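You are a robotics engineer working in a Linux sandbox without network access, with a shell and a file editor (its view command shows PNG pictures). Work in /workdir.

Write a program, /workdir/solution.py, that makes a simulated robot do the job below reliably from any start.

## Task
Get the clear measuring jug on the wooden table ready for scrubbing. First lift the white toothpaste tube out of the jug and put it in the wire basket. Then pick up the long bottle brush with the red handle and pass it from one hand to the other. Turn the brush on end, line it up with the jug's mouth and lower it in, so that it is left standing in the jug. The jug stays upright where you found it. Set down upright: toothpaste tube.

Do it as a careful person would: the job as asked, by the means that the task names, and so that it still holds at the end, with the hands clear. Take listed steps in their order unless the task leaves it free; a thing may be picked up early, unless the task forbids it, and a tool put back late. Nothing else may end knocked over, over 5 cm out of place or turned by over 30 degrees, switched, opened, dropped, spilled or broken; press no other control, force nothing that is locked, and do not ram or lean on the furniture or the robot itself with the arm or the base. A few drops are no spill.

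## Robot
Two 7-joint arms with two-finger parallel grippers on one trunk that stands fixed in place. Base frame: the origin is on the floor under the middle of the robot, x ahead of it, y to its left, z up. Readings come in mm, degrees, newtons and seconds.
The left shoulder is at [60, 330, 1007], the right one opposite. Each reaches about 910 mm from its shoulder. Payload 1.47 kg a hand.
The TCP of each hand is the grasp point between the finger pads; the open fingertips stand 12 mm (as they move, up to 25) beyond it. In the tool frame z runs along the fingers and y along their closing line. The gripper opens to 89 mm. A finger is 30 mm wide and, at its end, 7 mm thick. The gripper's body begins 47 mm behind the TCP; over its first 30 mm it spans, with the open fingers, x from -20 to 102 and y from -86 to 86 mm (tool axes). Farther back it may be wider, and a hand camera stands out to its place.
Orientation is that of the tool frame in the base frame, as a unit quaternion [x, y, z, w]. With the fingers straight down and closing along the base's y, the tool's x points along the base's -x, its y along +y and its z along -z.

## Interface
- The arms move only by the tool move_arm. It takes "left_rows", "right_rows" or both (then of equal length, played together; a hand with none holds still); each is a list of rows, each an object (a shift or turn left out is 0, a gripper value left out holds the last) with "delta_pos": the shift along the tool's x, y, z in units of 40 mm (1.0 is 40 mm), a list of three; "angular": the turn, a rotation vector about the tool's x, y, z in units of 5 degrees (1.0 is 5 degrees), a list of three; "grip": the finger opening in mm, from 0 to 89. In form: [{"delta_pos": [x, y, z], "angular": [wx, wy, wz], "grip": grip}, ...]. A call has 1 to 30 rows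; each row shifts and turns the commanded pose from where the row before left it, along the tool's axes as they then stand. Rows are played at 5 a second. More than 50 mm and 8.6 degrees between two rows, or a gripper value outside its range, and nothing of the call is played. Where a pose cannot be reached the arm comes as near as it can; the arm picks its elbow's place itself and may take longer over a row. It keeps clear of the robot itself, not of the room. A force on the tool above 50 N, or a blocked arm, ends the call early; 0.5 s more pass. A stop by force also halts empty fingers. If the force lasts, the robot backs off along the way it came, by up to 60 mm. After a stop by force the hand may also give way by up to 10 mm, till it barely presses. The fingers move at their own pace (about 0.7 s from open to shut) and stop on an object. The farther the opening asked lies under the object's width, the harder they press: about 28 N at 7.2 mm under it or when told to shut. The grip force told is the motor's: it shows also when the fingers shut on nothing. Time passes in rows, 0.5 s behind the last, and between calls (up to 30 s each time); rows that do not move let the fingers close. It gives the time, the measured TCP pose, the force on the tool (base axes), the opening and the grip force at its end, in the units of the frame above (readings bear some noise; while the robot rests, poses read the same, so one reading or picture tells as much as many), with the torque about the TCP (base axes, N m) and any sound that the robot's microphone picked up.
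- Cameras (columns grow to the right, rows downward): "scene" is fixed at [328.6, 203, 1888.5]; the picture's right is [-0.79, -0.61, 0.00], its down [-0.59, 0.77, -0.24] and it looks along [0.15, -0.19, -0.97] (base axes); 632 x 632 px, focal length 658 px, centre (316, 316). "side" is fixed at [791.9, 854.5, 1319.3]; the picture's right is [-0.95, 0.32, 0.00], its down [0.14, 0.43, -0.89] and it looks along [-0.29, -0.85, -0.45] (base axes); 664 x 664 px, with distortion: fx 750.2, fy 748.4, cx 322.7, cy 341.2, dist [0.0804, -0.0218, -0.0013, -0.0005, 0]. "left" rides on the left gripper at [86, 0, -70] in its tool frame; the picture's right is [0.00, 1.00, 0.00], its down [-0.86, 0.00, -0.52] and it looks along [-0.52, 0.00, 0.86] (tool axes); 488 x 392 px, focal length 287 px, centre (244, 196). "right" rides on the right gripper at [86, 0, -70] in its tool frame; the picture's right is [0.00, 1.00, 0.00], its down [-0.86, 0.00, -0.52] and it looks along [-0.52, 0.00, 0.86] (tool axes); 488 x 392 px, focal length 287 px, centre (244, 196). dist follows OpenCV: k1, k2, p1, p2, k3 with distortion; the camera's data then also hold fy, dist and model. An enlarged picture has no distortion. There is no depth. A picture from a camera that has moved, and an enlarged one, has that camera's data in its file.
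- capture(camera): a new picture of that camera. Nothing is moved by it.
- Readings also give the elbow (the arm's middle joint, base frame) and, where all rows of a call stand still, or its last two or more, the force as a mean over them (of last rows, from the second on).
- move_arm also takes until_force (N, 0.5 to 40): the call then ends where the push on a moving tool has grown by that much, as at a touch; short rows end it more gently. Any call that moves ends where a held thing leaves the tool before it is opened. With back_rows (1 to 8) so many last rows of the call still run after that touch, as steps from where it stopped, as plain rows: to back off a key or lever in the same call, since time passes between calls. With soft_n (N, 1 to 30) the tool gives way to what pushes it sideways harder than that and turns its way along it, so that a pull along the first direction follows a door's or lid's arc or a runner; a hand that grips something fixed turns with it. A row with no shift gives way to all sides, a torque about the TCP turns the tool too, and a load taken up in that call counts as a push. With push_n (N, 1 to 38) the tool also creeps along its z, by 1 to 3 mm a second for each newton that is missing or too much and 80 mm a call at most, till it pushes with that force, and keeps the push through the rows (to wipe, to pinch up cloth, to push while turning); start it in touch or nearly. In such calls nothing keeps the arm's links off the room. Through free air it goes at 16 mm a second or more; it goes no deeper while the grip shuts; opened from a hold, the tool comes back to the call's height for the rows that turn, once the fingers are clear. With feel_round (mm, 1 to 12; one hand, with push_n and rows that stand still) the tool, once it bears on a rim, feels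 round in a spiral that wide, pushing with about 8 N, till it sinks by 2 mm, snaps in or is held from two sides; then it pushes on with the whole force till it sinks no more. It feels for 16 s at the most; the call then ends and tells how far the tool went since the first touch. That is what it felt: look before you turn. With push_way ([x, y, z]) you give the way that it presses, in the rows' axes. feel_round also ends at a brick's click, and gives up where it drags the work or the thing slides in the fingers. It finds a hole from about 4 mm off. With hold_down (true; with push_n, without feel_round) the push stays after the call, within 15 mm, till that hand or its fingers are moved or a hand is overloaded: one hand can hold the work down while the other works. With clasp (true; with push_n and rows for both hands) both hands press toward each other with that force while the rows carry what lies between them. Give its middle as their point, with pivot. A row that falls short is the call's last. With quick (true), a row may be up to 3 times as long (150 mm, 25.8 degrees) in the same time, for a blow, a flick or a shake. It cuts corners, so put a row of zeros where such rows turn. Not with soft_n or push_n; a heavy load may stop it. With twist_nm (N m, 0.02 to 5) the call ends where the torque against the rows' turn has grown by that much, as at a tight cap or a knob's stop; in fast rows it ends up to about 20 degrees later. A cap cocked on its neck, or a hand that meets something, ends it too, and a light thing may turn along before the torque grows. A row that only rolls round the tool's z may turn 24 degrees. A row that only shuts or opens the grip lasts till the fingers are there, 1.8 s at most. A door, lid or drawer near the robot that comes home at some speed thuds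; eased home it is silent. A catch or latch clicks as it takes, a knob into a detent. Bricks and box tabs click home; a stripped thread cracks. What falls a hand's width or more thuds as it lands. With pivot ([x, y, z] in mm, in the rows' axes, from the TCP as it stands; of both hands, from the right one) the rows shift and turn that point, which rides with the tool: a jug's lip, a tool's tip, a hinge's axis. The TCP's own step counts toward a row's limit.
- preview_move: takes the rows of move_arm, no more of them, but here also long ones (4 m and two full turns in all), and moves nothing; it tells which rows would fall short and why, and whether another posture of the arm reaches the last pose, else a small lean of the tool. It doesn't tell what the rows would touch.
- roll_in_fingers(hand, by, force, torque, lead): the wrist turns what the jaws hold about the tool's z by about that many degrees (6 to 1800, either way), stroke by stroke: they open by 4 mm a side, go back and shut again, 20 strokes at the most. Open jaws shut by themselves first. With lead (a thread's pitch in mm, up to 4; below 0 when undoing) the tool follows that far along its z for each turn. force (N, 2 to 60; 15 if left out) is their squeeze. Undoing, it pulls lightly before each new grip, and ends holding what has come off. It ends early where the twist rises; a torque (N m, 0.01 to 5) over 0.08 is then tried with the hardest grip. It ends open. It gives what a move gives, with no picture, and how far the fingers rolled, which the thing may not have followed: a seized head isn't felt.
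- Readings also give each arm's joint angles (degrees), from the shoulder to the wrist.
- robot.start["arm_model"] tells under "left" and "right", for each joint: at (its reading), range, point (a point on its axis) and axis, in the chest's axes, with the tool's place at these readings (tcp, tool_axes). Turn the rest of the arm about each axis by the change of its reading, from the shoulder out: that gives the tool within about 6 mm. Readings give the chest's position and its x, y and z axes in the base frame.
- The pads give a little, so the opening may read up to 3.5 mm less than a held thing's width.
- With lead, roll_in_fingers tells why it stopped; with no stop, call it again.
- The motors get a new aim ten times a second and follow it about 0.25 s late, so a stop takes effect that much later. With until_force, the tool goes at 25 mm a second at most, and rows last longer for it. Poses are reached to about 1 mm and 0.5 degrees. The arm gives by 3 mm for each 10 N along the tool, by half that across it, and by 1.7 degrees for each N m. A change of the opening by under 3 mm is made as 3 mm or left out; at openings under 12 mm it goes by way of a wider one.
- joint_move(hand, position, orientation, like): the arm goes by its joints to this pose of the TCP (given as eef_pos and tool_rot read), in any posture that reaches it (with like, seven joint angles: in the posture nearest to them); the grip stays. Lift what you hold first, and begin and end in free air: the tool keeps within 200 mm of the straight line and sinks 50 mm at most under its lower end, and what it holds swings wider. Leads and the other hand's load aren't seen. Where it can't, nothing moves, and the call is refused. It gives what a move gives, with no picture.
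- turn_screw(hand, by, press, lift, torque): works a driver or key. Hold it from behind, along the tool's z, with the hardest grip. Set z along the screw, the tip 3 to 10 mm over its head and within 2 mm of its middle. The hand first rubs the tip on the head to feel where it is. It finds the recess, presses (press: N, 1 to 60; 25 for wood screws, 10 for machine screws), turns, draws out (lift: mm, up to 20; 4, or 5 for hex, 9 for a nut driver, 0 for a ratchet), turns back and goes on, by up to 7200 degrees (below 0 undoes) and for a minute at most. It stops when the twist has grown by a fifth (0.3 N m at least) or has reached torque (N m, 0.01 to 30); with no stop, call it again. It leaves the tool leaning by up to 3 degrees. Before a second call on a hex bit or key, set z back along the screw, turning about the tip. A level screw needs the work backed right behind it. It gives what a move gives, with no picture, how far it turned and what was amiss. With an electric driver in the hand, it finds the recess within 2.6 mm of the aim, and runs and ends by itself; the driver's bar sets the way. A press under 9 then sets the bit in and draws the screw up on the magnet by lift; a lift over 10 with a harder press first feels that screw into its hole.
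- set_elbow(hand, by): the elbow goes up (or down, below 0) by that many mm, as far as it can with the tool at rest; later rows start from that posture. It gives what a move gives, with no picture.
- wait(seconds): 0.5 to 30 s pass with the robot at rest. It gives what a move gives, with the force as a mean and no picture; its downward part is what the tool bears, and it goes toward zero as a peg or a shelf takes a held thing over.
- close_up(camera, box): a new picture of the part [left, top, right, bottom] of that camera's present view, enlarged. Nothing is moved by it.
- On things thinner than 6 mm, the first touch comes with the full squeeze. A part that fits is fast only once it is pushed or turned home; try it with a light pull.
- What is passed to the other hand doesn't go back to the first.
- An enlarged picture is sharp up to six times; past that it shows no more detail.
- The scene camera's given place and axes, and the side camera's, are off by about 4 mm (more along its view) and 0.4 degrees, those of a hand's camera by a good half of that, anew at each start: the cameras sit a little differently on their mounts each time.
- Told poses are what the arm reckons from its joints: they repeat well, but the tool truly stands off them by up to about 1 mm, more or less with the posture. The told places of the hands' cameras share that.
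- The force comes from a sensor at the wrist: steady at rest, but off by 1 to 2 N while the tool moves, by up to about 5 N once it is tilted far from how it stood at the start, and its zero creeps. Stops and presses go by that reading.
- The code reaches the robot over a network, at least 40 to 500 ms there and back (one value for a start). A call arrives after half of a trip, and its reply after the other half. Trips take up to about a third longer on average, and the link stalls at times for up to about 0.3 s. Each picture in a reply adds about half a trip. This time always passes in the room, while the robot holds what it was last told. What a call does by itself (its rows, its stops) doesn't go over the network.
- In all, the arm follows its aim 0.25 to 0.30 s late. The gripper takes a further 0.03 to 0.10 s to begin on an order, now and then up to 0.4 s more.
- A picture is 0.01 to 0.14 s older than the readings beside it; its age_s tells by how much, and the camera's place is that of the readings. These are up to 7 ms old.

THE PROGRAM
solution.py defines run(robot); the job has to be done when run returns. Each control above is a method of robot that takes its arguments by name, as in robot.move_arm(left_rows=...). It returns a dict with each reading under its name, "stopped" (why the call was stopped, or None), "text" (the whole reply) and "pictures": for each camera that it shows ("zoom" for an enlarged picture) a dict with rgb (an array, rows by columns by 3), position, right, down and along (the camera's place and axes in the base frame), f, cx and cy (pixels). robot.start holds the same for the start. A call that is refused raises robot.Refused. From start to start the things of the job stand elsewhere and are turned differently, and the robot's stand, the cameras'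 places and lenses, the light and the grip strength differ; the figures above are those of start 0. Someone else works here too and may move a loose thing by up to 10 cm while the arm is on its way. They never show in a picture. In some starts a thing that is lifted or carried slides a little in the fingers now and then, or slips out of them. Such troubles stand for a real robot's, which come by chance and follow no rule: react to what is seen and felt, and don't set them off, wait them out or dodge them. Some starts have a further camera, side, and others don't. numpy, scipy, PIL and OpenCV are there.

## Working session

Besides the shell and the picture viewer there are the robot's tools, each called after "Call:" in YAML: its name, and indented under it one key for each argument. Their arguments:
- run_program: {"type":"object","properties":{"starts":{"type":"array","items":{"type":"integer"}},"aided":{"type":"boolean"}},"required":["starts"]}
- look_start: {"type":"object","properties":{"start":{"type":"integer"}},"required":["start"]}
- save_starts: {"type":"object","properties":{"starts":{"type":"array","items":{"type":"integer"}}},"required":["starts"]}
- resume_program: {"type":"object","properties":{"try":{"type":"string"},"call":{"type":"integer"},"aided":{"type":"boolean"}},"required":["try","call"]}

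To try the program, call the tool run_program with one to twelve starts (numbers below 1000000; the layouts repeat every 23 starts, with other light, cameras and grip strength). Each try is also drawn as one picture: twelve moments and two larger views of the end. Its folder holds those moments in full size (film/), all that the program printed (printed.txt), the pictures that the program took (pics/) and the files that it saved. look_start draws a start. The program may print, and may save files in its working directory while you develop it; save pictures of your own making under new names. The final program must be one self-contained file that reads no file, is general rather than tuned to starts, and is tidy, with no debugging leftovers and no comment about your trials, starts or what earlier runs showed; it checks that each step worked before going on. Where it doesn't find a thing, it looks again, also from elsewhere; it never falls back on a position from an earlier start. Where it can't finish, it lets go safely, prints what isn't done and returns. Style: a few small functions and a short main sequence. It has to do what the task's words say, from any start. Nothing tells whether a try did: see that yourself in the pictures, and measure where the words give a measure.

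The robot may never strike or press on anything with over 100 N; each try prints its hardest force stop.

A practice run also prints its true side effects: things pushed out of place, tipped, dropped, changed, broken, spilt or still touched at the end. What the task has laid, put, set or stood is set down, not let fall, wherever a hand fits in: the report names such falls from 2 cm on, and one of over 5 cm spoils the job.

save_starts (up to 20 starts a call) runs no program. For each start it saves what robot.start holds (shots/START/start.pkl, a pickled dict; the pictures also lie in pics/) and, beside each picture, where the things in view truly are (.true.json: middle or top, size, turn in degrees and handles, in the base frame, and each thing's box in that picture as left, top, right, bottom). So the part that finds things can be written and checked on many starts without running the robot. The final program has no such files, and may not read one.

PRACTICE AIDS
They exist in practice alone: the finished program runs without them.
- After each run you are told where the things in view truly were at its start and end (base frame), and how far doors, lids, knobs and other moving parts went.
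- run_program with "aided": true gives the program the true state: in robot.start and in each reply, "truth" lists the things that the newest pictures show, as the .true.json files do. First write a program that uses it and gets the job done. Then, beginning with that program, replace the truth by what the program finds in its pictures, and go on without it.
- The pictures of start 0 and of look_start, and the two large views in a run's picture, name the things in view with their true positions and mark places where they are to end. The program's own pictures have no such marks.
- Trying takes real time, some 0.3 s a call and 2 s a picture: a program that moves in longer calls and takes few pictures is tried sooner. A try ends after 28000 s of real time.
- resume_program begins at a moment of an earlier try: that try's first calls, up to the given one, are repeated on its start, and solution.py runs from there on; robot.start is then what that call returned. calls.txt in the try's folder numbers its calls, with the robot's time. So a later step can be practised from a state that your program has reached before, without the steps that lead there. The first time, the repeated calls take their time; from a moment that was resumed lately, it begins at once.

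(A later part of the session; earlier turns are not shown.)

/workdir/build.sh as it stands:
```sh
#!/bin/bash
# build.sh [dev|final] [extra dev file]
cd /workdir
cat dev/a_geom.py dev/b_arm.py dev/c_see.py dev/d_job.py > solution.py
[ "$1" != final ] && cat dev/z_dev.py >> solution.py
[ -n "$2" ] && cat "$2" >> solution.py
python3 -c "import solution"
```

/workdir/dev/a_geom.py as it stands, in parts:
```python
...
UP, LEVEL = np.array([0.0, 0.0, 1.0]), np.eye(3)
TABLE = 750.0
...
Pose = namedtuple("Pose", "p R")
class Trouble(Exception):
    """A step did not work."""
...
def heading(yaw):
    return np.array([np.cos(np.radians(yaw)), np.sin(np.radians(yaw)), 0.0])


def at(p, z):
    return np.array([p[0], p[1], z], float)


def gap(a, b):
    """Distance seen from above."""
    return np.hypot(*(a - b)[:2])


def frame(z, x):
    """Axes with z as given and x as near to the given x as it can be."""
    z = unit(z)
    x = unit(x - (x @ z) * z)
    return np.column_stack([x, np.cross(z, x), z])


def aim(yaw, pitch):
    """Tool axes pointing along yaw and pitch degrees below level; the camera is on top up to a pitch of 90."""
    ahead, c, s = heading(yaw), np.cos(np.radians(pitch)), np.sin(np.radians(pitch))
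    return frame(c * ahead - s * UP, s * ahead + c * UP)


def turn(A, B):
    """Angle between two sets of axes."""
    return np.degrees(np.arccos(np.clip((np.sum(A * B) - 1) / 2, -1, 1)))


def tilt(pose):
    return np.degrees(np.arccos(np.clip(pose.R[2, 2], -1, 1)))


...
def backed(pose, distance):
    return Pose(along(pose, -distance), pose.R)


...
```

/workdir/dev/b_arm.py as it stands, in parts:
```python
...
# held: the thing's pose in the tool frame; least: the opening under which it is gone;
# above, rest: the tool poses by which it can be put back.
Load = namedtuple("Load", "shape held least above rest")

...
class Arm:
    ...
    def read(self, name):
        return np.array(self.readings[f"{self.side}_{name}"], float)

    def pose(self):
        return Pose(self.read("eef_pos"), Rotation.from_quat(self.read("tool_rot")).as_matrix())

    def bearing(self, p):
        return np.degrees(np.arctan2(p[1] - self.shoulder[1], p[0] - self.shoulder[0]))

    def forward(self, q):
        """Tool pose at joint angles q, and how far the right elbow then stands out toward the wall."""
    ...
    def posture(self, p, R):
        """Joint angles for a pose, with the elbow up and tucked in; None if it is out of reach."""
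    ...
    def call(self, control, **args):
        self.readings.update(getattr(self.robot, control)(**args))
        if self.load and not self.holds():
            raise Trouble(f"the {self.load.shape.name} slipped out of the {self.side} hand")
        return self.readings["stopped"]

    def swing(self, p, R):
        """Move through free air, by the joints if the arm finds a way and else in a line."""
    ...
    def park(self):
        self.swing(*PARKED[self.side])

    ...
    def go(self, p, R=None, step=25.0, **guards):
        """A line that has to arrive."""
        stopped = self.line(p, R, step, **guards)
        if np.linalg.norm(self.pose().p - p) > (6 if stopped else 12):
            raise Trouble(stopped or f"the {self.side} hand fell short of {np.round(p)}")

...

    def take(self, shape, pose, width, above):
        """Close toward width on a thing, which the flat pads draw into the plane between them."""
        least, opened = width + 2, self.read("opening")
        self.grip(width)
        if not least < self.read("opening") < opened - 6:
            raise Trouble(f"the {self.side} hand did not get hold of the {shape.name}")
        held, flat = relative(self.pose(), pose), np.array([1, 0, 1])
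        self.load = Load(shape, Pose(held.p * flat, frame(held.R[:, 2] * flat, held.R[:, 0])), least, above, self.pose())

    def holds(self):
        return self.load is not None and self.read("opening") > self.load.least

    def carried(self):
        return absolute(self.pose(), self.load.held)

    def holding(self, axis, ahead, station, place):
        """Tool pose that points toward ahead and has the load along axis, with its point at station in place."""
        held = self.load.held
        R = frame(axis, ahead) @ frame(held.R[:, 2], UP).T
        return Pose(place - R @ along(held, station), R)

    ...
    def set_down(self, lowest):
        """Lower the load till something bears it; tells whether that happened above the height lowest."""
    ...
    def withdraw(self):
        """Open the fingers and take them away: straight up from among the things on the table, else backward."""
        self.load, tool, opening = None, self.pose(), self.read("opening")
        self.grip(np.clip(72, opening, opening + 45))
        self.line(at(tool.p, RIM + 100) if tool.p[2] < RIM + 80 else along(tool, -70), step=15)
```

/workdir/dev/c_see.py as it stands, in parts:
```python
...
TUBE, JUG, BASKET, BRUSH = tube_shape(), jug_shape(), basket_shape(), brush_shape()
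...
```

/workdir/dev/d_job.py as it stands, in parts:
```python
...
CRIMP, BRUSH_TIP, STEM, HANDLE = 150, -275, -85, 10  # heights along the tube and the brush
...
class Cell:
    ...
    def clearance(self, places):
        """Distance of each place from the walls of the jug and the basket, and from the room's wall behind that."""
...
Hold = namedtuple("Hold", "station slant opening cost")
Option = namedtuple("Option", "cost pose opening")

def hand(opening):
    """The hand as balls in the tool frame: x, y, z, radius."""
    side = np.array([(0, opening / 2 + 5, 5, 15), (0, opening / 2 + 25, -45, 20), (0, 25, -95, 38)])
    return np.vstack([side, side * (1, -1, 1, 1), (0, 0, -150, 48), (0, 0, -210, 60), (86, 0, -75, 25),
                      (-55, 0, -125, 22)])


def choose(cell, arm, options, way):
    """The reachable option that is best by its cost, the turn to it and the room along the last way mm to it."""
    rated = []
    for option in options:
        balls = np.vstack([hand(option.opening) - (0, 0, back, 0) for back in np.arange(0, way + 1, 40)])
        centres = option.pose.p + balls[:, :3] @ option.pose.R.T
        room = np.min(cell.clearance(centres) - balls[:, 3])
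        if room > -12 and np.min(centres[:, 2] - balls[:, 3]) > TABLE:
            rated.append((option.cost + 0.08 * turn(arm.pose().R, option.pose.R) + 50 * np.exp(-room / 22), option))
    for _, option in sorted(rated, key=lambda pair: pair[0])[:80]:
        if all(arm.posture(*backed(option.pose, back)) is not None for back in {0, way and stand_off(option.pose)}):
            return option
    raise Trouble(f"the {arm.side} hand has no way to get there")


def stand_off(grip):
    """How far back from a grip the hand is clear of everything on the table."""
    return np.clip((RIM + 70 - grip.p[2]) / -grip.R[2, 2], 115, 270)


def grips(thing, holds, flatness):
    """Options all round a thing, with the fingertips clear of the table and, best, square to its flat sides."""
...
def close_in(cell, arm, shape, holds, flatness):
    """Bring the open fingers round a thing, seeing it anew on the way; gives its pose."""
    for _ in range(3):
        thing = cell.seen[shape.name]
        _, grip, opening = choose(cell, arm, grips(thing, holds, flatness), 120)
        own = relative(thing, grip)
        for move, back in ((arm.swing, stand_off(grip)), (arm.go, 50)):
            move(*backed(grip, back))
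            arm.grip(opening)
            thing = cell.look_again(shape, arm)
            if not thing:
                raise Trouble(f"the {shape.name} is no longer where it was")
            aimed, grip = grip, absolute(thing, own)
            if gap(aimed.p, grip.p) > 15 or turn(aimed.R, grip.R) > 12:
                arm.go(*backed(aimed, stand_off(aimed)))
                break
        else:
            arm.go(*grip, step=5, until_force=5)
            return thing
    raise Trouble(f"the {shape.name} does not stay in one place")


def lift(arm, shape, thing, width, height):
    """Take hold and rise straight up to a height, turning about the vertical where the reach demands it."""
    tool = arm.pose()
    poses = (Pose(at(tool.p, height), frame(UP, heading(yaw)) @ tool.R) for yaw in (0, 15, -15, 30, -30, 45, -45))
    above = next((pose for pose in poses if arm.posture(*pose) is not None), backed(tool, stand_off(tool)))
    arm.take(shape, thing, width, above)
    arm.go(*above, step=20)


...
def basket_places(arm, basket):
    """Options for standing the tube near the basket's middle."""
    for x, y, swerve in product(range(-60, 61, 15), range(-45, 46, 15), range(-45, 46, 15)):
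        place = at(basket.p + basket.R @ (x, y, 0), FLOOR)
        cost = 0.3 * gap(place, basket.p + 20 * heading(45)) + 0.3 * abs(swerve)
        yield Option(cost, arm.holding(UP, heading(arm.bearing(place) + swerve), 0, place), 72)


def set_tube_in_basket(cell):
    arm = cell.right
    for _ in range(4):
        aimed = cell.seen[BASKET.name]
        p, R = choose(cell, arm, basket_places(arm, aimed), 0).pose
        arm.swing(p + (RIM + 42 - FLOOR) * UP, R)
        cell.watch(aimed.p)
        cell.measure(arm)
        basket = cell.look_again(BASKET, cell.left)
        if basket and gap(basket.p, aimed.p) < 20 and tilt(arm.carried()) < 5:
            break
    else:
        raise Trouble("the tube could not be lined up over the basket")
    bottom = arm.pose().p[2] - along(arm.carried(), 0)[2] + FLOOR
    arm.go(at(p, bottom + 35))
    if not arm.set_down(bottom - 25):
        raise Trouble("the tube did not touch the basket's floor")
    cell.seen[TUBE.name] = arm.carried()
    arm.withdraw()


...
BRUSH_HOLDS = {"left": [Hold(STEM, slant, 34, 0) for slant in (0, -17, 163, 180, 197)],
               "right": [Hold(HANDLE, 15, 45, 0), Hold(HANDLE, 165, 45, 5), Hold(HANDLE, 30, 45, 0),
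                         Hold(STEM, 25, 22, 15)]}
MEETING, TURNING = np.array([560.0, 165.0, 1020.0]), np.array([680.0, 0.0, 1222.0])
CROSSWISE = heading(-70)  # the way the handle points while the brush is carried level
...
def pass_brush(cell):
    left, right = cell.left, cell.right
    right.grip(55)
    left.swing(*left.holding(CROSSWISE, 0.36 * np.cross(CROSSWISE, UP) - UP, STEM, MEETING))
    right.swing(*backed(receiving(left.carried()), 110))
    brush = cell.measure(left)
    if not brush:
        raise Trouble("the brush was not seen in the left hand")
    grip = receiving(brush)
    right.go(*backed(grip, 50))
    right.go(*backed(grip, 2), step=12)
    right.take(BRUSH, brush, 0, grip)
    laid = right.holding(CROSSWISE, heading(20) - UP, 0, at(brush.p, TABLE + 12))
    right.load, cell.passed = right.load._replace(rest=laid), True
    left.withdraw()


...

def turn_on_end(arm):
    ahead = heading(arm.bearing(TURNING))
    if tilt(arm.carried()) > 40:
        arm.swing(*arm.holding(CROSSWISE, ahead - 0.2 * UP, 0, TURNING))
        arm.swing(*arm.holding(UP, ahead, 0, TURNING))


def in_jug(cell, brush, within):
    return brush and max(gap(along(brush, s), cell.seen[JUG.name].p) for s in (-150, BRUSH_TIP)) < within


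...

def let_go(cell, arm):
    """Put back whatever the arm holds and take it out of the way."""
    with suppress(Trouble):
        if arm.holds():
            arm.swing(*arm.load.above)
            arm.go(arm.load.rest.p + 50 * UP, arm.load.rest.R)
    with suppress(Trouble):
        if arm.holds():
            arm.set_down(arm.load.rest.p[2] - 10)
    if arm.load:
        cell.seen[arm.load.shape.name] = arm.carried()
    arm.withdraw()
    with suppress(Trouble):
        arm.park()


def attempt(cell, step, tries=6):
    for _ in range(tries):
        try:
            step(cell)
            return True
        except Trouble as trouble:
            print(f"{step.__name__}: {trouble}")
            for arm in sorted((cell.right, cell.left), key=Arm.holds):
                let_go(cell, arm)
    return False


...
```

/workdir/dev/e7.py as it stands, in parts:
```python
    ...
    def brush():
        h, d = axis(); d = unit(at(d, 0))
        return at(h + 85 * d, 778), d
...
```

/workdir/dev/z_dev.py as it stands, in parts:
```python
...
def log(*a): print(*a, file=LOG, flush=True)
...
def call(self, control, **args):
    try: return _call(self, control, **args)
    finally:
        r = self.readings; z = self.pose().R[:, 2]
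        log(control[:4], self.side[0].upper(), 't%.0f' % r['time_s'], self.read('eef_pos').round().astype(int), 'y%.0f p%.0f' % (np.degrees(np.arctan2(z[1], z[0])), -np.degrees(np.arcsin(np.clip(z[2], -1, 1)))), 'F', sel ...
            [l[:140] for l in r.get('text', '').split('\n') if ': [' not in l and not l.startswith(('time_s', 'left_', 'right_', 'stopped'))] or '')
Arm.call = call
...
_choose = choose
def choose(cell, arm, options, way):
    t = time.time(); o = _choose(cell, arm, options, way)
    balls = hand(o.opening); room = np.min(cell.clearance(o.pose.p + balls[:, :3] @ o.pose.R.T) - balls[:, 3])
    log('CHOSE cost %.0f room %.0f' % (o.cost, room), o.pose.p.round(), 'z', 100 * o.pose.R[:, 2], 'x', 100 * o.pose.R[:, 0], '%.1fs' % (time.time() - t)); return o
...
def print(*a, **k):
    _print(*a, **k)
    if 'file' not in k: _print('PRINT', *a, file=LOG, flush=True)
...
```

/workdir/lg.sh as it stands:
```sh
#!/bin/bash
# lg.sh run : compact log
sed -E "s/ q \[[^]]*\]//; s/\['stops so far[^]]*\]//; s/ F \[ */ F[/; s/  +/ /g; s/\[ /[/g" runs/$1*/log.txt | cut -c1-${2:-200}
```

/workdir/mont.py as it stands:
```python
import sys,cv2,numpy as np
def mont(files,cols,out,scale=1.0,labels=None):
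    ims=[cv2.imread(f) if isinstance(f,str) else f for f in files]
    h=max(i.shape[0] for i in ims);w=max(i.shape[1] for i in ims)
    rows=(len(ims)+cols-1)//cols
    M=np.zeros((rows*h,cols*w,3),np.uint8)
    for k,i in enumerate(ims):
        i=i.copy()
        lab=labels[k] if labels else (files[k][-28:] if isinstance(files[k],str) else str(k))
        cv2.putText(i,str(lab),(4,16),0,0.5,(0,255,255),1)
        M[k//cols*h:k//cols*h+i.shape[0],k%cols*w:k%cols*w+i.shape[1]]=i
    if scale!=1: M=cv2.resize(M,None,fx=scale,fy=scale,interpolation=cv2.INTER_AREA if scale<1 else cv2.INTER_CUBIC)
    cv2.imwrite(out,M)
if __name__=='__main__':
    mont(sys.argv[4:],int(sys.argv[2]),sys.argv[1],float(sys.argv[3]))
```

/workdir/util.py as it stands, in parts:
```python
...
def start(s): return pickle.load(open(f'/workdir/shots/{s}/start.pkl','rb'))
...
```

View /workdir/runs/019_start3/film.png

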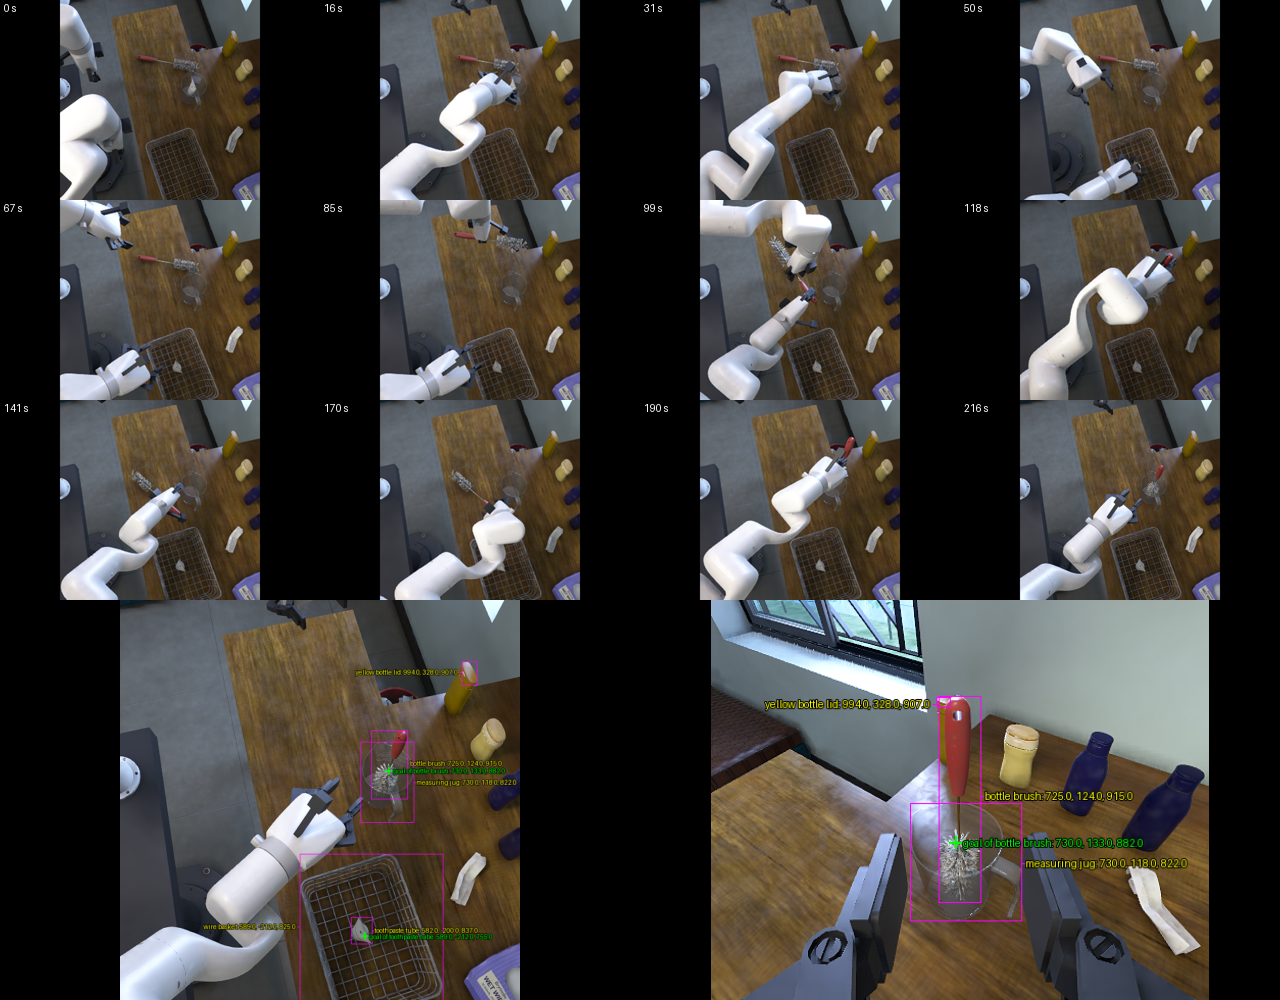

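```bash
cd /workdir
grep -n "joint_move" runs/019_start3/calls.txt | sed -n 12,22p | cut -c1-250; for r in 016_start5 017_start2 017_start3; do grep -B1 -A2 REFUSED runs/$r/log.txt | cut -c1-170; echo; done
```

```text
51:51 72.8 s joint_move
60:60 89.4 s joint_move
61:61 92.8 s joint_move
68:68 105.2 s joint_move
69:69 107.7 s joint_move
74:74 117.9 s joint_move
75:75 122.6 s joint_move
88:88 144.9 s joint_move
89:89 147.0 s joint_move
92:92 150.6 s joint_move
94:94 155.0 s joint_move
joint_move right t 93.1 [ 677.5   -0.8 1230.6] F [-0.1  0.8 -0.3] op 17.3 27.7 q [ 11  12  10 103 -38 -19 132] out 103  
REFUSED joint_move {'hand': 'right', 'position': [677.6582915053051, -0.892648706894354, 1231.5701128739963], 'like': [22.822129700176244, 11.158982153159517, -4.11103452
joint_move right t 93.1 [ 677.5   -0.8 1230.6] F [-0.1  0.8 -0.3] op 17.3 27.7 q [ 11  12  10 103 -38 -19 132] out 103  
move_arm right t 97.5 [ 678.5   -0.7 1232.3] F [ 0.   0.7 -0.4] op 17.3 28.3 q [  2  12  19  92 -86  -5  80] out 112  

joint_move right t 91.4 [ 677.9   -1.1 1231.6] F [-2.3  1.   2.2] op 17.2 27.5 q [  8  13  10  98 -60 -18 147] out 109  
REFUSED joint_move {'hand': 'right', 'position': [678.1467835495584, -0.9860904951623881, 1231.1812706327898], 'like': [14.821529271610636, 10.493575977627598, 6.19002252
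joint_move right t 91.4 [ 677.9   -1.1 1231.6] F [-2.3  1.   2.2] op 17.2 27.5 q [  8  13  10  98 -60 -18 147] out 109  
move_arm right t 95.8 [ 678.4   -1.3 1231.3] F [-1.8  1.2  2.3] op 17.2 27.7 q [-23  17  50  93 -85   1  72] out 137  

joint_move right t 84.9 [ 677.5   -1.6 1230.8] F [ 1.3  0.1 -1.1] op 17.2 27.9 q [  5  14  13  96 -66 -18 152] out 113  
REFUSED joint_move {'hand': 'right', 'position': [677.6651569804943, -1.2417855633493915, 1230.4761239592535], 'like': [10.99056581379976, 10.107335401276575, 11.30225524
joint_move right t 84.9 [ 677.5   -1.6 1230.8] F [ 1.3  0.1 -1.1] op 17.2 27.9 q [  5  14  13  96 -66 -18 152] out 113  
move_arm right t 89.1 [ 677.8   -1.4 1230.8] F [ 0.9  0.  -1.5] op 17.2 27.8 q [-30  20  61  94 -84   5  68] out 147  
```

```bash
cd /workdir; cat fake.py; cat > t9.py <<'E'
exec(open('dev/a_geom.py').read()+open('dev/b_arm.py').read())
import pickle
np.set_printoptions(precision=0,suppress=True,linewidth=200)
class R: start=pickle.load(open('shots/3/start.pkl','rb'))
rd=dict(R.start);a=Arm(R,'right',rd)
def ik(p,Rm,near):
    rd['right_joint angles']=near
    q=a.posture(np.array(p,float),Rm);return q
q0=np.array([32,26,8,125,7,-50,88.]);P=a.forward(q0)[0]
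q1=ik([682,-11,1222],P.R,q0);print('level',q1)
q1=np.array([5,14,12,96,-67,-19,152.])
print('upright',ik([678,-1,1232],aim(28,15),q1))
for p in ([680,0,1222],[600,0,1222],[560,0,1200],[520,-20,1200],[600,60,1200],[730,133,1216],[780,185,1216],[680,-13,1216],[730,133,1040],[780,185,1040],[680,-13,1040]):
    b=a.bearing(np.array(p))
    print(p,'%.0f'%b,[ik(p,aim(b,pt),np.array([30,10,0,100,0,0,0.])) for pt in (0,15,30,45)])
E
OMP_NUM_THREADS=1 python3 t9.py | sed 's/array//g; s/\.//g; s/  */ /g'; grep -E "^(join|move) R t(18[2-9]|19|20)" runs/019_start3/log.txt | sed -E "s/ F \[[^]]*\]//" | cut -c1-100
```

```text
import pickle,numpy as np
class Fake:
    class Refused(Exception): pass
    def __init__(s,n=0): s.start=pickle.load(open(f'/workdir/shots/{n}/start.pkl','rb'))
level [ 6 14 11 97 -65 -19 152]
upright [ 11 10 12 100 -48 -7 45]
[680, 0, 1222] 28 [([ 28, 15, -0, 109, -0, -34, 0]), ([ 28, 10, 0, 105, -0, -10, -0]), ([28, 9, -0, 95, 0, 16, -0]), ([28, 16, -0, 76, 0, 43, -0])]
[600, 0, 1222] 31 [([ 31, 3, 0, 125, -0, -38, 0]), ([ 31, -3, 0, 121, -0, -13, 0]), ([ 31, -4, 0, 111, 0, 13, -0]), ([31, 1, 0, 95, 0, 39, -0])]
[560, 0, 1200] 33 [([ 33, -1, 0, 134, -0, -43, 0]), ([ 33, -8, 1, 130, -1, -17, 1]), ([ 27, -10, 6, 121, 4, 10, -3]), ([ 33, -6, 0, 106, 0, 35, -0])]
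[520, -20, 1200] 34 [([ 32, -9, 2, 143, -0, -44, 0]), ([ 4, -17, 16, 133, -50, -19, 50]), ([ 14, -20, 19, 128, 22, 11, -17]), ([ 16, -15, 15, 115, 8, 35, -6])]
[600, 60, 1200] 36 [([ 35, 11, 0, 119, 0, -40, -0]), ([ 35, 4, 0, 116, 0, -15, -0]), ([ 35, 3, 1, 107, -0, 11, 0]), ([35, 7, 0, 91, -0, 37, 0])]
[730, 133, 1216] 35 [([ 35, 38, 0, 75, 0, -23, -0]), ([35, 33, 0, 72, -0, -0, 0]), ([35, 37, 0, 56, -0, 28, 0]), None]
[780, 185, 1216] 36 [None, None, None, None]
[680, -13, 1216] 27 [([ 27, 15, -0, 111, -0, -36, 0]), ([ 27, 9, 0, 107, -0, -11, 0]), ([27, 8, -0, 97, 0, 15, -0]), ([27, 14, -0, 79, 0, 42, -0])]
[730, 133, 1040] 35 [([ 35, 53, 0, 81, -0, -43, -0]), ([ 35, 44, 0, 85, 0, -23, -0]), ([35, 39, 0, 80, -0, 0, 0]), ([34, 42, 0, 65, -0, 28, 0])]
[780, 185, 1040] 36 [([ 36, 73, 0, 42, -0, -25, -0]), ([36, 62, 0, 52, -0, -9, 0]), ([35, 61, 0, 42, -0, 17, 0]), None]
[680, -13, 1040] 27 [([ 27, 34, -0, 115, -0, -59, 0]), ([ 27, 24, -0, 118, -0, -37, 0]), ([ 27, 18, 0, 115, -0, -12, 0]), ([ 27, 17, -0, 104, 0, 14, -0])]
move R t182 [569 146 995] y98 p57 op 3.1 25.8 q [30 34  6 74 30 60 76] out13  ['hardest press of bas
join R t185 [ 637   67 1226] y45 p10 op 3.1 25.3 q [ 33  10   5  92 103   7 -10] out61  ['hardest pr
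join R t188 [ 665   -8 1144] y28 p25 op 3.1 25.4 q [ 42   9 -11 111  24  -5 -21] out70  ['hardest pr
move R t190 [ 719  123 1128] y34 p25 op 3.1 24.9 q [ 43  32  -9  80  22   3 -17] out-8  ['hardest pr
move R t202 [ 720  123 1008] y34 p25 op 3.1 25.5 q [ 33  40   6  88  20 -14 -22] out-9  ['hardest pr
move R t206 [720 123 947] y34 p25 op 3.1 25.0 q [ 30  47  11  88  16 -21 -21] out-11 stopped in row 
move R t208 [720 123 947] y34 p25 op 48.0 0.1 q [ 30  47  11  88  16 -21 -21] out-11  ['hardest pres
```

```bash
cd /workdir; cat util.py | head -30; cat > t9.py <<'E'
exec(open('dev/a_geom.py').read()+open('dev/b_arm.py').read())
import pickle,json,glob
np.set_printoptions(precision=0,suppress=True,linewidth=200)
for n in range(23):
    class R: start=pickle.load(open(f'shots/{n}/start.pkl','rb'))
    T={}
    for f in glob.glob(f'shots/{n}/pics/*.true.json'):
        d=json.load(open(f)); d=d if isinstance(d,list) else d.get('things') or d.get('truth')
        for t in d: T[t['name']]=t
    rd=dict(R.start);a=Arm(R,'right',rd);rd['right_joint angles']=[30,10,0,100,0,0,0.]
    j=np.array(T['toothpaste tube']['centre']);b=a.bearing(j)
    m=[d for d in range(0,200,10) if a.posture(at(j+d*heading(b),1215),aim(b,15)) is not None]
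    print(n,j[:2],'dist %.0f'%gap(j,a.shoulder),'margin',m[-1] if m else None,'basket',np.array(T['basket']['top'][:2]),T['basket']['yaw'],'brush',np.array(T['bottle brush']['handles'][0][:2]),T['bottle brush']['yaw'],np.array(R.start['chest position']))
E
OMP_NUM_THREADS=1 python3 t9.py
```

```text
import numpy as np,cv2,json,pickle,glob
from mont import mont
def loadpic(path):
    c=json.load(open(path.replace('.png','.json')))
    c={k:(np.array(v) if isinstance(v,list) else v) for k,v in c.items()}
    c['rgb']=cv2.imread(path)[:,:,::-1].copy();return c
def start(s): return pickle.load(open(f'/workdir/shots/{s}/start.pkl','rb'))
def truth(s):
    T={}
    for f in glob.glob(f'/workdir/shots/{s}/pics/*.true.json'):
        for t in json.load(open(f))['things']: T[t['name']]=t
    return T
def project(cam,P):
    d=np.asarray(P,float)-cam['position'];z=d@cam['along']
    x=d@cam['right']/z;y=d@cam['down']/z
    if 'dist' in cam:
        k1,k2,p1,p2,k3=cam['dist'];r=x*x+y*y;s=1+r*(k1+r*(k2+r*k3))
        x,y=x*s+2*p1*x*y+p2*(r+2*x*x),y*s+p1*(r+2*y*y)+2*p2*x*y
    return np.stack([cam['cx']+cam['f']*x,cam['cy']+cam.get('fy',cam['f'])*y],-1)
def ray(cam,u,v):
    d=cam['along']+cam['right']*(u-cam['cx'])/cam['f']+cam['down']*(v-cam['cy'])/cam.get('fy',cam['f']);return d/np.linalg.norm(d)
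def onz(cam,u,v,z):
    d=ray(cam,u,v);return cam['position']+d*(z-cam['position'][2])/d[2]
def ortho(cam,z,x0,x1,y0,y1,res):
    X,Y=np.meshgrid(np.arange(x1,x0,-res),np.arange(y1,y0,-res),indexing='ij')
    u=project(cam,np.stack([X,Y,0*X+z],-1)).astype(np.float32)-0.5
    return cv2.remap(cam['rgb'],u[...,0],u[...,1],cv2.INTER_LINEAR)
0 [730. 131.] dist 813 margin 60 basket [ 506. -288.] 84.0 brush [603. 161.] 105.0 [   0.    0. 1007.]
1 [680.  -5.] dist 700 margin 170 basket [ 566. -420.] 103.0 brush [721. 295.] -175.0 [   0.    0. 1007.]
2 [730. 119.] dist 806 margin 60 basket [ 536. -222.] -171.0 brush [496.  45.] 82.0 [  -0.    0. 1007.]
3 [730. 133.] dist 814 margin 50 basket [ 573. -214.] -84.0 brush [559. 387.] -27.0 [  -0.    0. 1007.]
4 [780.  93.] dist 835 margin 30 basket [ 593. -296.] -160.0 brush [574.  96.] 100.0 [   0.    0. 1007.]
5 [780.  96.] dist 836 margin 30 basket [ 595. -286.] 64.0 brush [719. 211.] 174.0 [   0.    0. 1007.]
6 [730. 108.] dist 800 margin 70 basket [ 582. -380.] 9.0 brush [570.  48.] 122.0 [   0.    0. 1007.]
7 [730. 130.] dist 813 margin 60 basket [ 573. -114.] -178.0 brush [589. 334.] -99.0 [   0.    0. 1007.]
8 [730.   2.] dist 747 margin 120 basket [ 506. -266.] 94.0 brush [497. 365.] -100.0 [   0.   -0. 1007.]
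9 [780.  71.] dist 824 margin 40 basket [ 620. -336.] -107.0 brush [615.  78.] 89.0 [  -0.   -0. 1007.]
10 [730.  74.] dist 782 margin 90 basket [ 509. -226.] 82.0 brush [477. 267.] -94.0 [  -0.    0. 1007.]
11 [730.   9.] dist 751 margin 120 basket [ 583. -437.] 157.0 brush [447. 146.] 48.0 [  -0.    0. 1007.]
12 [730.  93.] dist 792 margin 80 basket [ 572. -363.] -38.0 brush [574. 255.] -88.0 [   0.    0. 1007.]
13 [730. 185.] dist 845 margin 20 basket [ 535. -164.] -126.0 brush [704. 329.] -177.0 [   0.    0. 1007.]
14 [730.  93.] dist 792 margin 80 basket [ 653. -263.] 93.0 brush [546.  86.] 85.0 [   0.    0. 1007.]
15 [730.  58.] dist 774 margin 90 basket [ 551. -227.] -1.0 brush [573. 304.] -10.0 [  -0.   -0. 1007.]
16 [730.  32.] dist 761 margin 110 basket [ 601. -350.] 179.0 brush [601. 244.] 81.0 [   0.    0. 1007.]
17 [780. -13.] dist 787 margin 80 basket [ 650. -402.] 8.0 brush [575. 221.] 27.0 [   0.   -0. 1007.]
18 [730. 123.] dist 809 margin 60 basket [ 577. -270.] 116.0 brush [569. 247.] 81.0 [  -0.    0. 1007.]
19 [730. 132.] dist 814 margin 60 basket [ 558. -243.] -135.0 brush [481. 101.] 78.0 [  -0.   -0. 1007.]
20 [780.  26.] dist 803 margin 70 basket [ 582. -309.] 15.0 brush [593. 247.] 82.0 [   0.   -0. 1007.]
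21 [780.  97.] dist 837 margin 30 basket [ 582. -205.] 16.0 brush [658. 430.] -135.0 [  -0.   -0. 1007.]
22 [780.  43.] dist 811 margin 60 basket [ 590. -290.] -58.0 brush [593. 272.] -24.0 [  -0.    0. 1007.]
```

```bash
cd /workdir; python3 - <<'E'
def sub(s,a,b):
    assert s.count(a)==1,(s.count(a),a)
    return s.replace(a,b)
s=open('dev/b_arm.py').read()
s=sub(s,'''# above, rest: the tool poses by which it can be put back.
Load = namedtuple("Load", "shape held least above rest")''','''# origin: the tool poses above and at the place it was lifted from, if it was lifted.
Load = namedtuple("Load", "shape held least origin")''')
s=sub(s,'''        return self.readings["stopped"]
''','''        if "blocked" in (self.readings["stopped"] or ""):
            raise Trouble(self.readings["stopped"])
        return self.readings["stopped"]
''')
s=sub(s,'def take(self, shape, pose, width, above):','def take(self, shape, pose, width, origin=None):')
s=sub(s,'least, above, self.pose())','least, origin)')
open('dev/b_arm.py','w').write(s)
s=open('dev/d_job.py').read()
a=s.index('def hand(');b=s.index('def stand_off(')
s=s[:a]+'''def hand(pose, opening):
    """The hand and the wrist behind and below it as balls: their centres and radii."""
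    side = np.array([(0, opening / 2 + 5, 5, 15), (0, opening / 2 + 25, -45, 20), (0, 25, -95, 38)])
    balls = np.vstack([side, side * (1, -1, 1, 1), (0, 0, -150, 48), (0, 0, -210, 60), (86, 0, -75, 25),
                       (-55, 0, -125, 22)])
    wrist = pose.p + frame(pose.R[:, 2], -UP - 0.01) @ (76, 0, -247)
    return np.vstack([pose.p + balls[:, :3] @ pose.R.T, wrist]), np.r_[balls[:, 3], 75]


def choose(cell, arm, options, approach=False):
    """The reachable option that is best by its cost, the turn to it and the room at it and on the approach."""
    rated = []
    for option in options:
        centres, radii = hand(option.pose, option.opening)
        room = min(np.min(cell.clearance(centres - back * option.pose.R[:, 2]) - radii)
                   for back in ((0, 40, 80, 120) if approach else (0,)))
        if room > -12 and np.min(centres[:, 2] - radii) > TABLE:
            rated.append((option.cost + 0.08 * turn(arm.pose().R, option.pose.R) + 50 * np.exp(-room / 22), option))
    for _, option in sorted(rated, key=lambda pair: pair[0])[:80]:
        poses = [option.pose, backed(option.pose, stand_off(option.pose))] if approach else [option.pose]
        if all(arm.posture(*pose) is not None for pose in poses):
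            return option
    raise Trouble(f"the {arm.side} hand has no way to get there")


'''+s[b:]
s=sub(s,'grips(thing, holds, flatness), 120)','grips(thing, holds, flatness), approach=True)')
s=sub(s,'basket_places(arm, aimed), 0).pose','basket_places(arm, aimed)).pose')
s=sub(s,'arm.take(shape, thing, width, above)','arm.take(shape, thing, width, (above, tool))')
s=sub(s,'''[Hold(HANDLE, 15, 45, 0), Hold(HANDLE, 165, 45, 5), Hold(HANDLE, 30, 45, 0),
                         Hold(STEM, 25, 22, 15)]}''','''[Hold(HANDLE, 15, 45, 0), Hold(HANDLE, 30, 45, 0), Hold(STEM, 25, 22, 15)]}''')
s=sub(s,'''    right.take(BRUSH, brush, 0, grip)
    laid = right.holding(CROSSWISE, heading(20) - UP, 0, at(brush.p, TABLE + 12))
    right.load, cell.passed = right.load._replace(rest=laid), True
''','''    right.take(BRUSH, brush, 0)
    cell.passed = True
''')
a=s.index('def turn_on_end(');b=s.index('def in_jug(')
s=s[:a]+'''def turn_on_end(arm):
    """Raise the level brush high above the table and roll it bristles down."""
    yaw = arm.bearing(TURNING)
    if tilt(arm.carried()) > 40:
        arm.swing(TURNING, frame(heading(yaw), heading(yaw - 90)))
        arm.swing(TURNING, frame(heading(yaw), UP))


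'''+s[b:]
a=s.index('def let_go(');b=s.index('def attempt(')
s=s[:a]+'''def table_place(cell, arm):
    """Tool poses above and at a free place for the brush, between the robot and the jug."""
    options = (Option(0.2 * abs(x - 560), arm.holding(CROSSWISE, lean * heading(20) - UP, 0, at((x, y), TABLE + 30)), 45)
               for x, y, lean in product((520, 560, 600), range(80, 241, 40), (0, 0.3, 0.6)))
    rest = choose(cell, arm, options).pose
    return Pose(rest.p + 240 * UP, rest.R), rest


def let_go(cell, arm):
    """Set down whatever the arm holds and take it out of the way."""
    with suppress(Trouble):
        if arm.holds():
            above, rest = arm.load.origin or table_place(cell, arm)
            arm.swing(*above)
            arm.go(rest.p + 50 * UP, rest.R)
    with suppress(Trouble):
        if arm.holds():
            arm.set_down(TABLE + 12)
    if arm.load:
        cell.seen[arm.load.shape.name] = arm.carried()
    with suppress(Trouble):
        arm.withdraw()
        arm.park()


'''+s[b:]
open('dev/d_job.py','w').write(s)
s=open('dev/z_dev.py').read()
s=sub(s,'def choose(cell, arm, options, way):','def choose(cell, arm, options, approach=False):')
s=sub(s,'_choose(cell, arm, options, way)','_choose(cell, arm, options, approach)')
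s=sub(s,'balls = hand(o.opening); room = np.min(cell.clearance(o.pose.p + balls[:, :3] @ o.pose.R.T) - balls[:, 3])','c, r = hand(o.pose, o.opening); room = np.min(cell.clearance(c) - r)')
s=sub(s,"'left_', 'right_', 'stopped'))]","'left_', 'right_', 'stopped', 'stops so far', 'hardest press'))]")
open('dev/z_dev.py','w').write(s)
E
./build.sh dev
cat > sm.sh <<'E'
#!/bin/bash
# sm.sh run-prefix : what is out of the ordinary in each try
for d in runs/$1*; do echo "== $d $(grep -oE ' t[0-9]+ ' $d/log.txt | tail -1)"; grep -E "WRONG|PRINT|REFUSED|CRASH|leant|out of reach|passed its limit|thud|sound|left the tool|NONE" $d/log.txt | grep -v "^SPOT#1  tube right" | sed -E "s/ F \[[^]]*\]//; s/  +/ /g; s/\[ /[/g" | cut -c1-${2:-190}; done
E
chmod +x sm.sh
```

```text
(no output)
```

Call:
run_program:
  starts: [2,13,0,7]
  aided: true

```text
start 2: the program ran to its end; ended at 151 s after 97 calls; force stops 0; side effects: none; picture: runs/020_start2/film.png
truly, at the start (base frame, mm): toothpaste tube middle [730.0, 119.0, 836.0], turned -90.0 degrees; basket top [536.0, -222.0, 755.0], turned -171.0 degrees; bottle brush middle [514.0, 156.0, 782.0], turned 82.0 degrees; measuring jug middle [730.0, 104.0, 822.0], turned -90.0 degrees; wire basket middle [536.0, -222.0, 825.0], turned -171.0 degrees
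truly, at the end (base frame, mm): toothpaste tube middle [556.0, -173.0, 837.0], turned -71.0 degrees; basket top [536.0, -222.0, 755.0], turned -171.0 degrees; bottle brush middle [726.0, 133.0, 915.0], turned -57.0 degrees; measuring jug middle [730.0, 104.0, 822.0], turned -90.0 degrees; wire basket middle [536.0, -222.0, 825.0], turned -171.0 degrees; yellow bottle lid middle [994.0, 314.0, 907.0], turned to -0.0 degrees (shut 0.0, open 150.0)
truly, parts that move: navy bottle lid turns from 0 (shut) to 150 (open) degrees: -0 at the start, -0 to -0 on the way, -0 at the end; navy bottle lid turns from 0 (shut) to 150 (open) degrees: -0 at the start, -0 to -0 on the way, -0 at the end; cream bottle lid turns from 0 (shut) to 150 (open) degrees: -0 at the start, -0 to -0 on the way, -0 at the end; yellow bottle lid turns from 0 (shut) to 150 (open) degrees: -0 at the start, -0 to -0 on the way, -0 at the end; navy bottle lid turns from 0 (shut) to 150 (open) degrees: -0 at the start, -0 to -0 on the way, -0 at the end
Done.

start 13: the program ran to its end; ended at 177 s after 102 calls; force stops 0; side effects: none; picture: runs/020_start13/film.png
truly, at the start (base frame, mm): toothpaste tube middle [730.0, 185.0, 836.0], turned -90.0 degrees; basket top [535.0, -164.0, 755.0], turned -126.0 degrees; bottle brush middle [592.0, 326.0, 782.0], turned -177.0 degrees; measuring jug middle [730.0, 170.0, 822.0], turned -90.0 degrees
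truly, at the end (base frame, mm): toothpaste tube middle [514.0, -127.0, 837.0], turned -65.0 degrees; basket top [535.0, -164.0, 755.0], turned -126.0 degrees; bottle brush middle [729.0, 195.0, 915.0], turned -54.0 degrees; measuring jug middle [730.0, 170.0, 822.0], turned -90.0 degrees; wire basket middle [535.0, -164.0, 825.0], turned -126.0 degrees; yellow bottle lid middle [994.0, 381.0, 907.0], turned to -0.0 degrees (shut 0.0, open 150.0)
truly, parts that move: navy bottle lid turns from 0 (shut) to 150 (open) degrees: -0 at the start, -0 to -0 on the way, -0 at the end; navy bottle lid turns from 0 (shut) to 150 (open) degrees: -0 at the start, -0 to -0 on the way, -0 at the end; cream bottle lid turns from 0 (shut) to 150 (open) degrees: -0 at the start, -0 to -0 on the way, -0 at the end; yellow bottle lid turns from 0 (shut) to 150 (open) degrees: -0 at the start, -0 to -0 on the way, -0 at the end; navy bottle lid turns from 0 (shut) to 150 (open) degrees: -0 at the start, -0 to -0 on the way, -0 at the end
Done.

start 0: the program ran to its end; ended at 128 s after 89 calls; force stops 0; side effects: none; picture: runs/020_start0/film.png
truly, at the start (base frame, mm): toothpaste tube middle [730.0, 131.0, 836.0], turned -90.0 degrees; basket top [506.0, -288.0, 755.0], turned 84.0 degrees; bottle brush middle [576.0, 270.0, 782.0], turned 105.0 degrees; measuring jug middle [730.0, 116.0, 822.0], turned -90.0 degrees; wire basket middle [506.0, -288.0, 825.0], turned 84.0 degrees
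truly, at the end (base frame, mm): toothpaste tube middle [505.0, -273.0, 837.0], turned -83.0 degrees; basket top [506.0, -288.0, 755.0], turned 84.0 degrees; bottle brush middle [725.0, 138.0, 915.0], turned -55.0 degrees; measuring jug middle [730.0, 116.0, 822.0], turned -90.0 degrees; wire basket middle [506.0, -288.0, 825.0], turned 84.0 degrees; yellow bottle lid middle [994.0, 326.0, 907.0], turned to -0.0 degrees (shut 0.0, open 150.0)
truly, parts that move: navy bottle lid turns from 0 (shut) to 150 (open) degrees: -0 at the start, -0 to -0 on the way, -0 at the end; navy bottle lid turns from 0 (shut) to 150 (open) degrees: -0 at the start, -0 to -0 on the way, -0 at the end; cream bottle lid turns from 0 (shut) to 150 (open) degrees: -0 at the start, -0 to -0 on the way, -0 at the end; yellow bottle lid turns from 0 (shut) to 150 (open) degrees: -0 at the start, -0 to -0 on the way, -0 at the end; navy bottle lid turns from 0 (shut) to 150 (open) degrees: -0 at the start, -0 to -0 on the way, -0 at the end
Done.

start 7: the program ran to its end; ended at 147 s after 94 calls; force stops 0; side effects: none; picture: runs/020_start7/film.png
truly, at the start (base frame, mm): toothpaste tube middle [730.0, 130.0, 836.0], turned -90.0 degrees; basket top [573.0, -114.0, 755.0], turned -178.0 degrees; bottle brush middle [569.0, 223.0, 782.0], turned -99.0 degrees; measuring jug middle [730.0, 115.0, 822.0], turned -90.0 degrees; wire basket middle [573.0, -114.0, 825.0], turned -178.0 degrees
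truly, at the end (base frame, mm): toothpaste tube middle [607.0, -134.0, 837.0], turned -69.0 degrees; basket top [573.0, -114.0, 755.0], turned -178.0 degrees; bottle brush middle [727.0, 137.0, 915.0], turned -69.0 degrees; measuring jug middle [730.0, 115.0, 822.0], turned -90.0 degrees; wire basket middle [573.0, -114.0, 825.0], turned -178.0 degrees; yellow bottle lid middle [994.0, 326.0, 907.0], turned to -0.0 degrees (shut 0.0, open 150.0)
truly, parts that move: navy bottle lid turns from 0 (shut) to 150 (open) degrees: -0 at the start, -0 to -0 on the way, -0 at the end; navy bottle lid turns from 0 (shut) to 150 (open) degrees: -0 at the start, -0 to -0 on the way, -0 at the end; cream bottle lid turns from 0 (shut) to 150 (open) degrees: -0 at the start, -0 to -0 on the way, -0 at the end; yellow bottle lid turns from 0 (shut) to 150 (open) degrees: -0 at the start, -0 to -0 on the way, -0 at the end; navy bottle lid turns from 0 (shut) to 150 (open) degrees: -0 at the start, -0 to -0 on the way, -0 at the end
Done.
```

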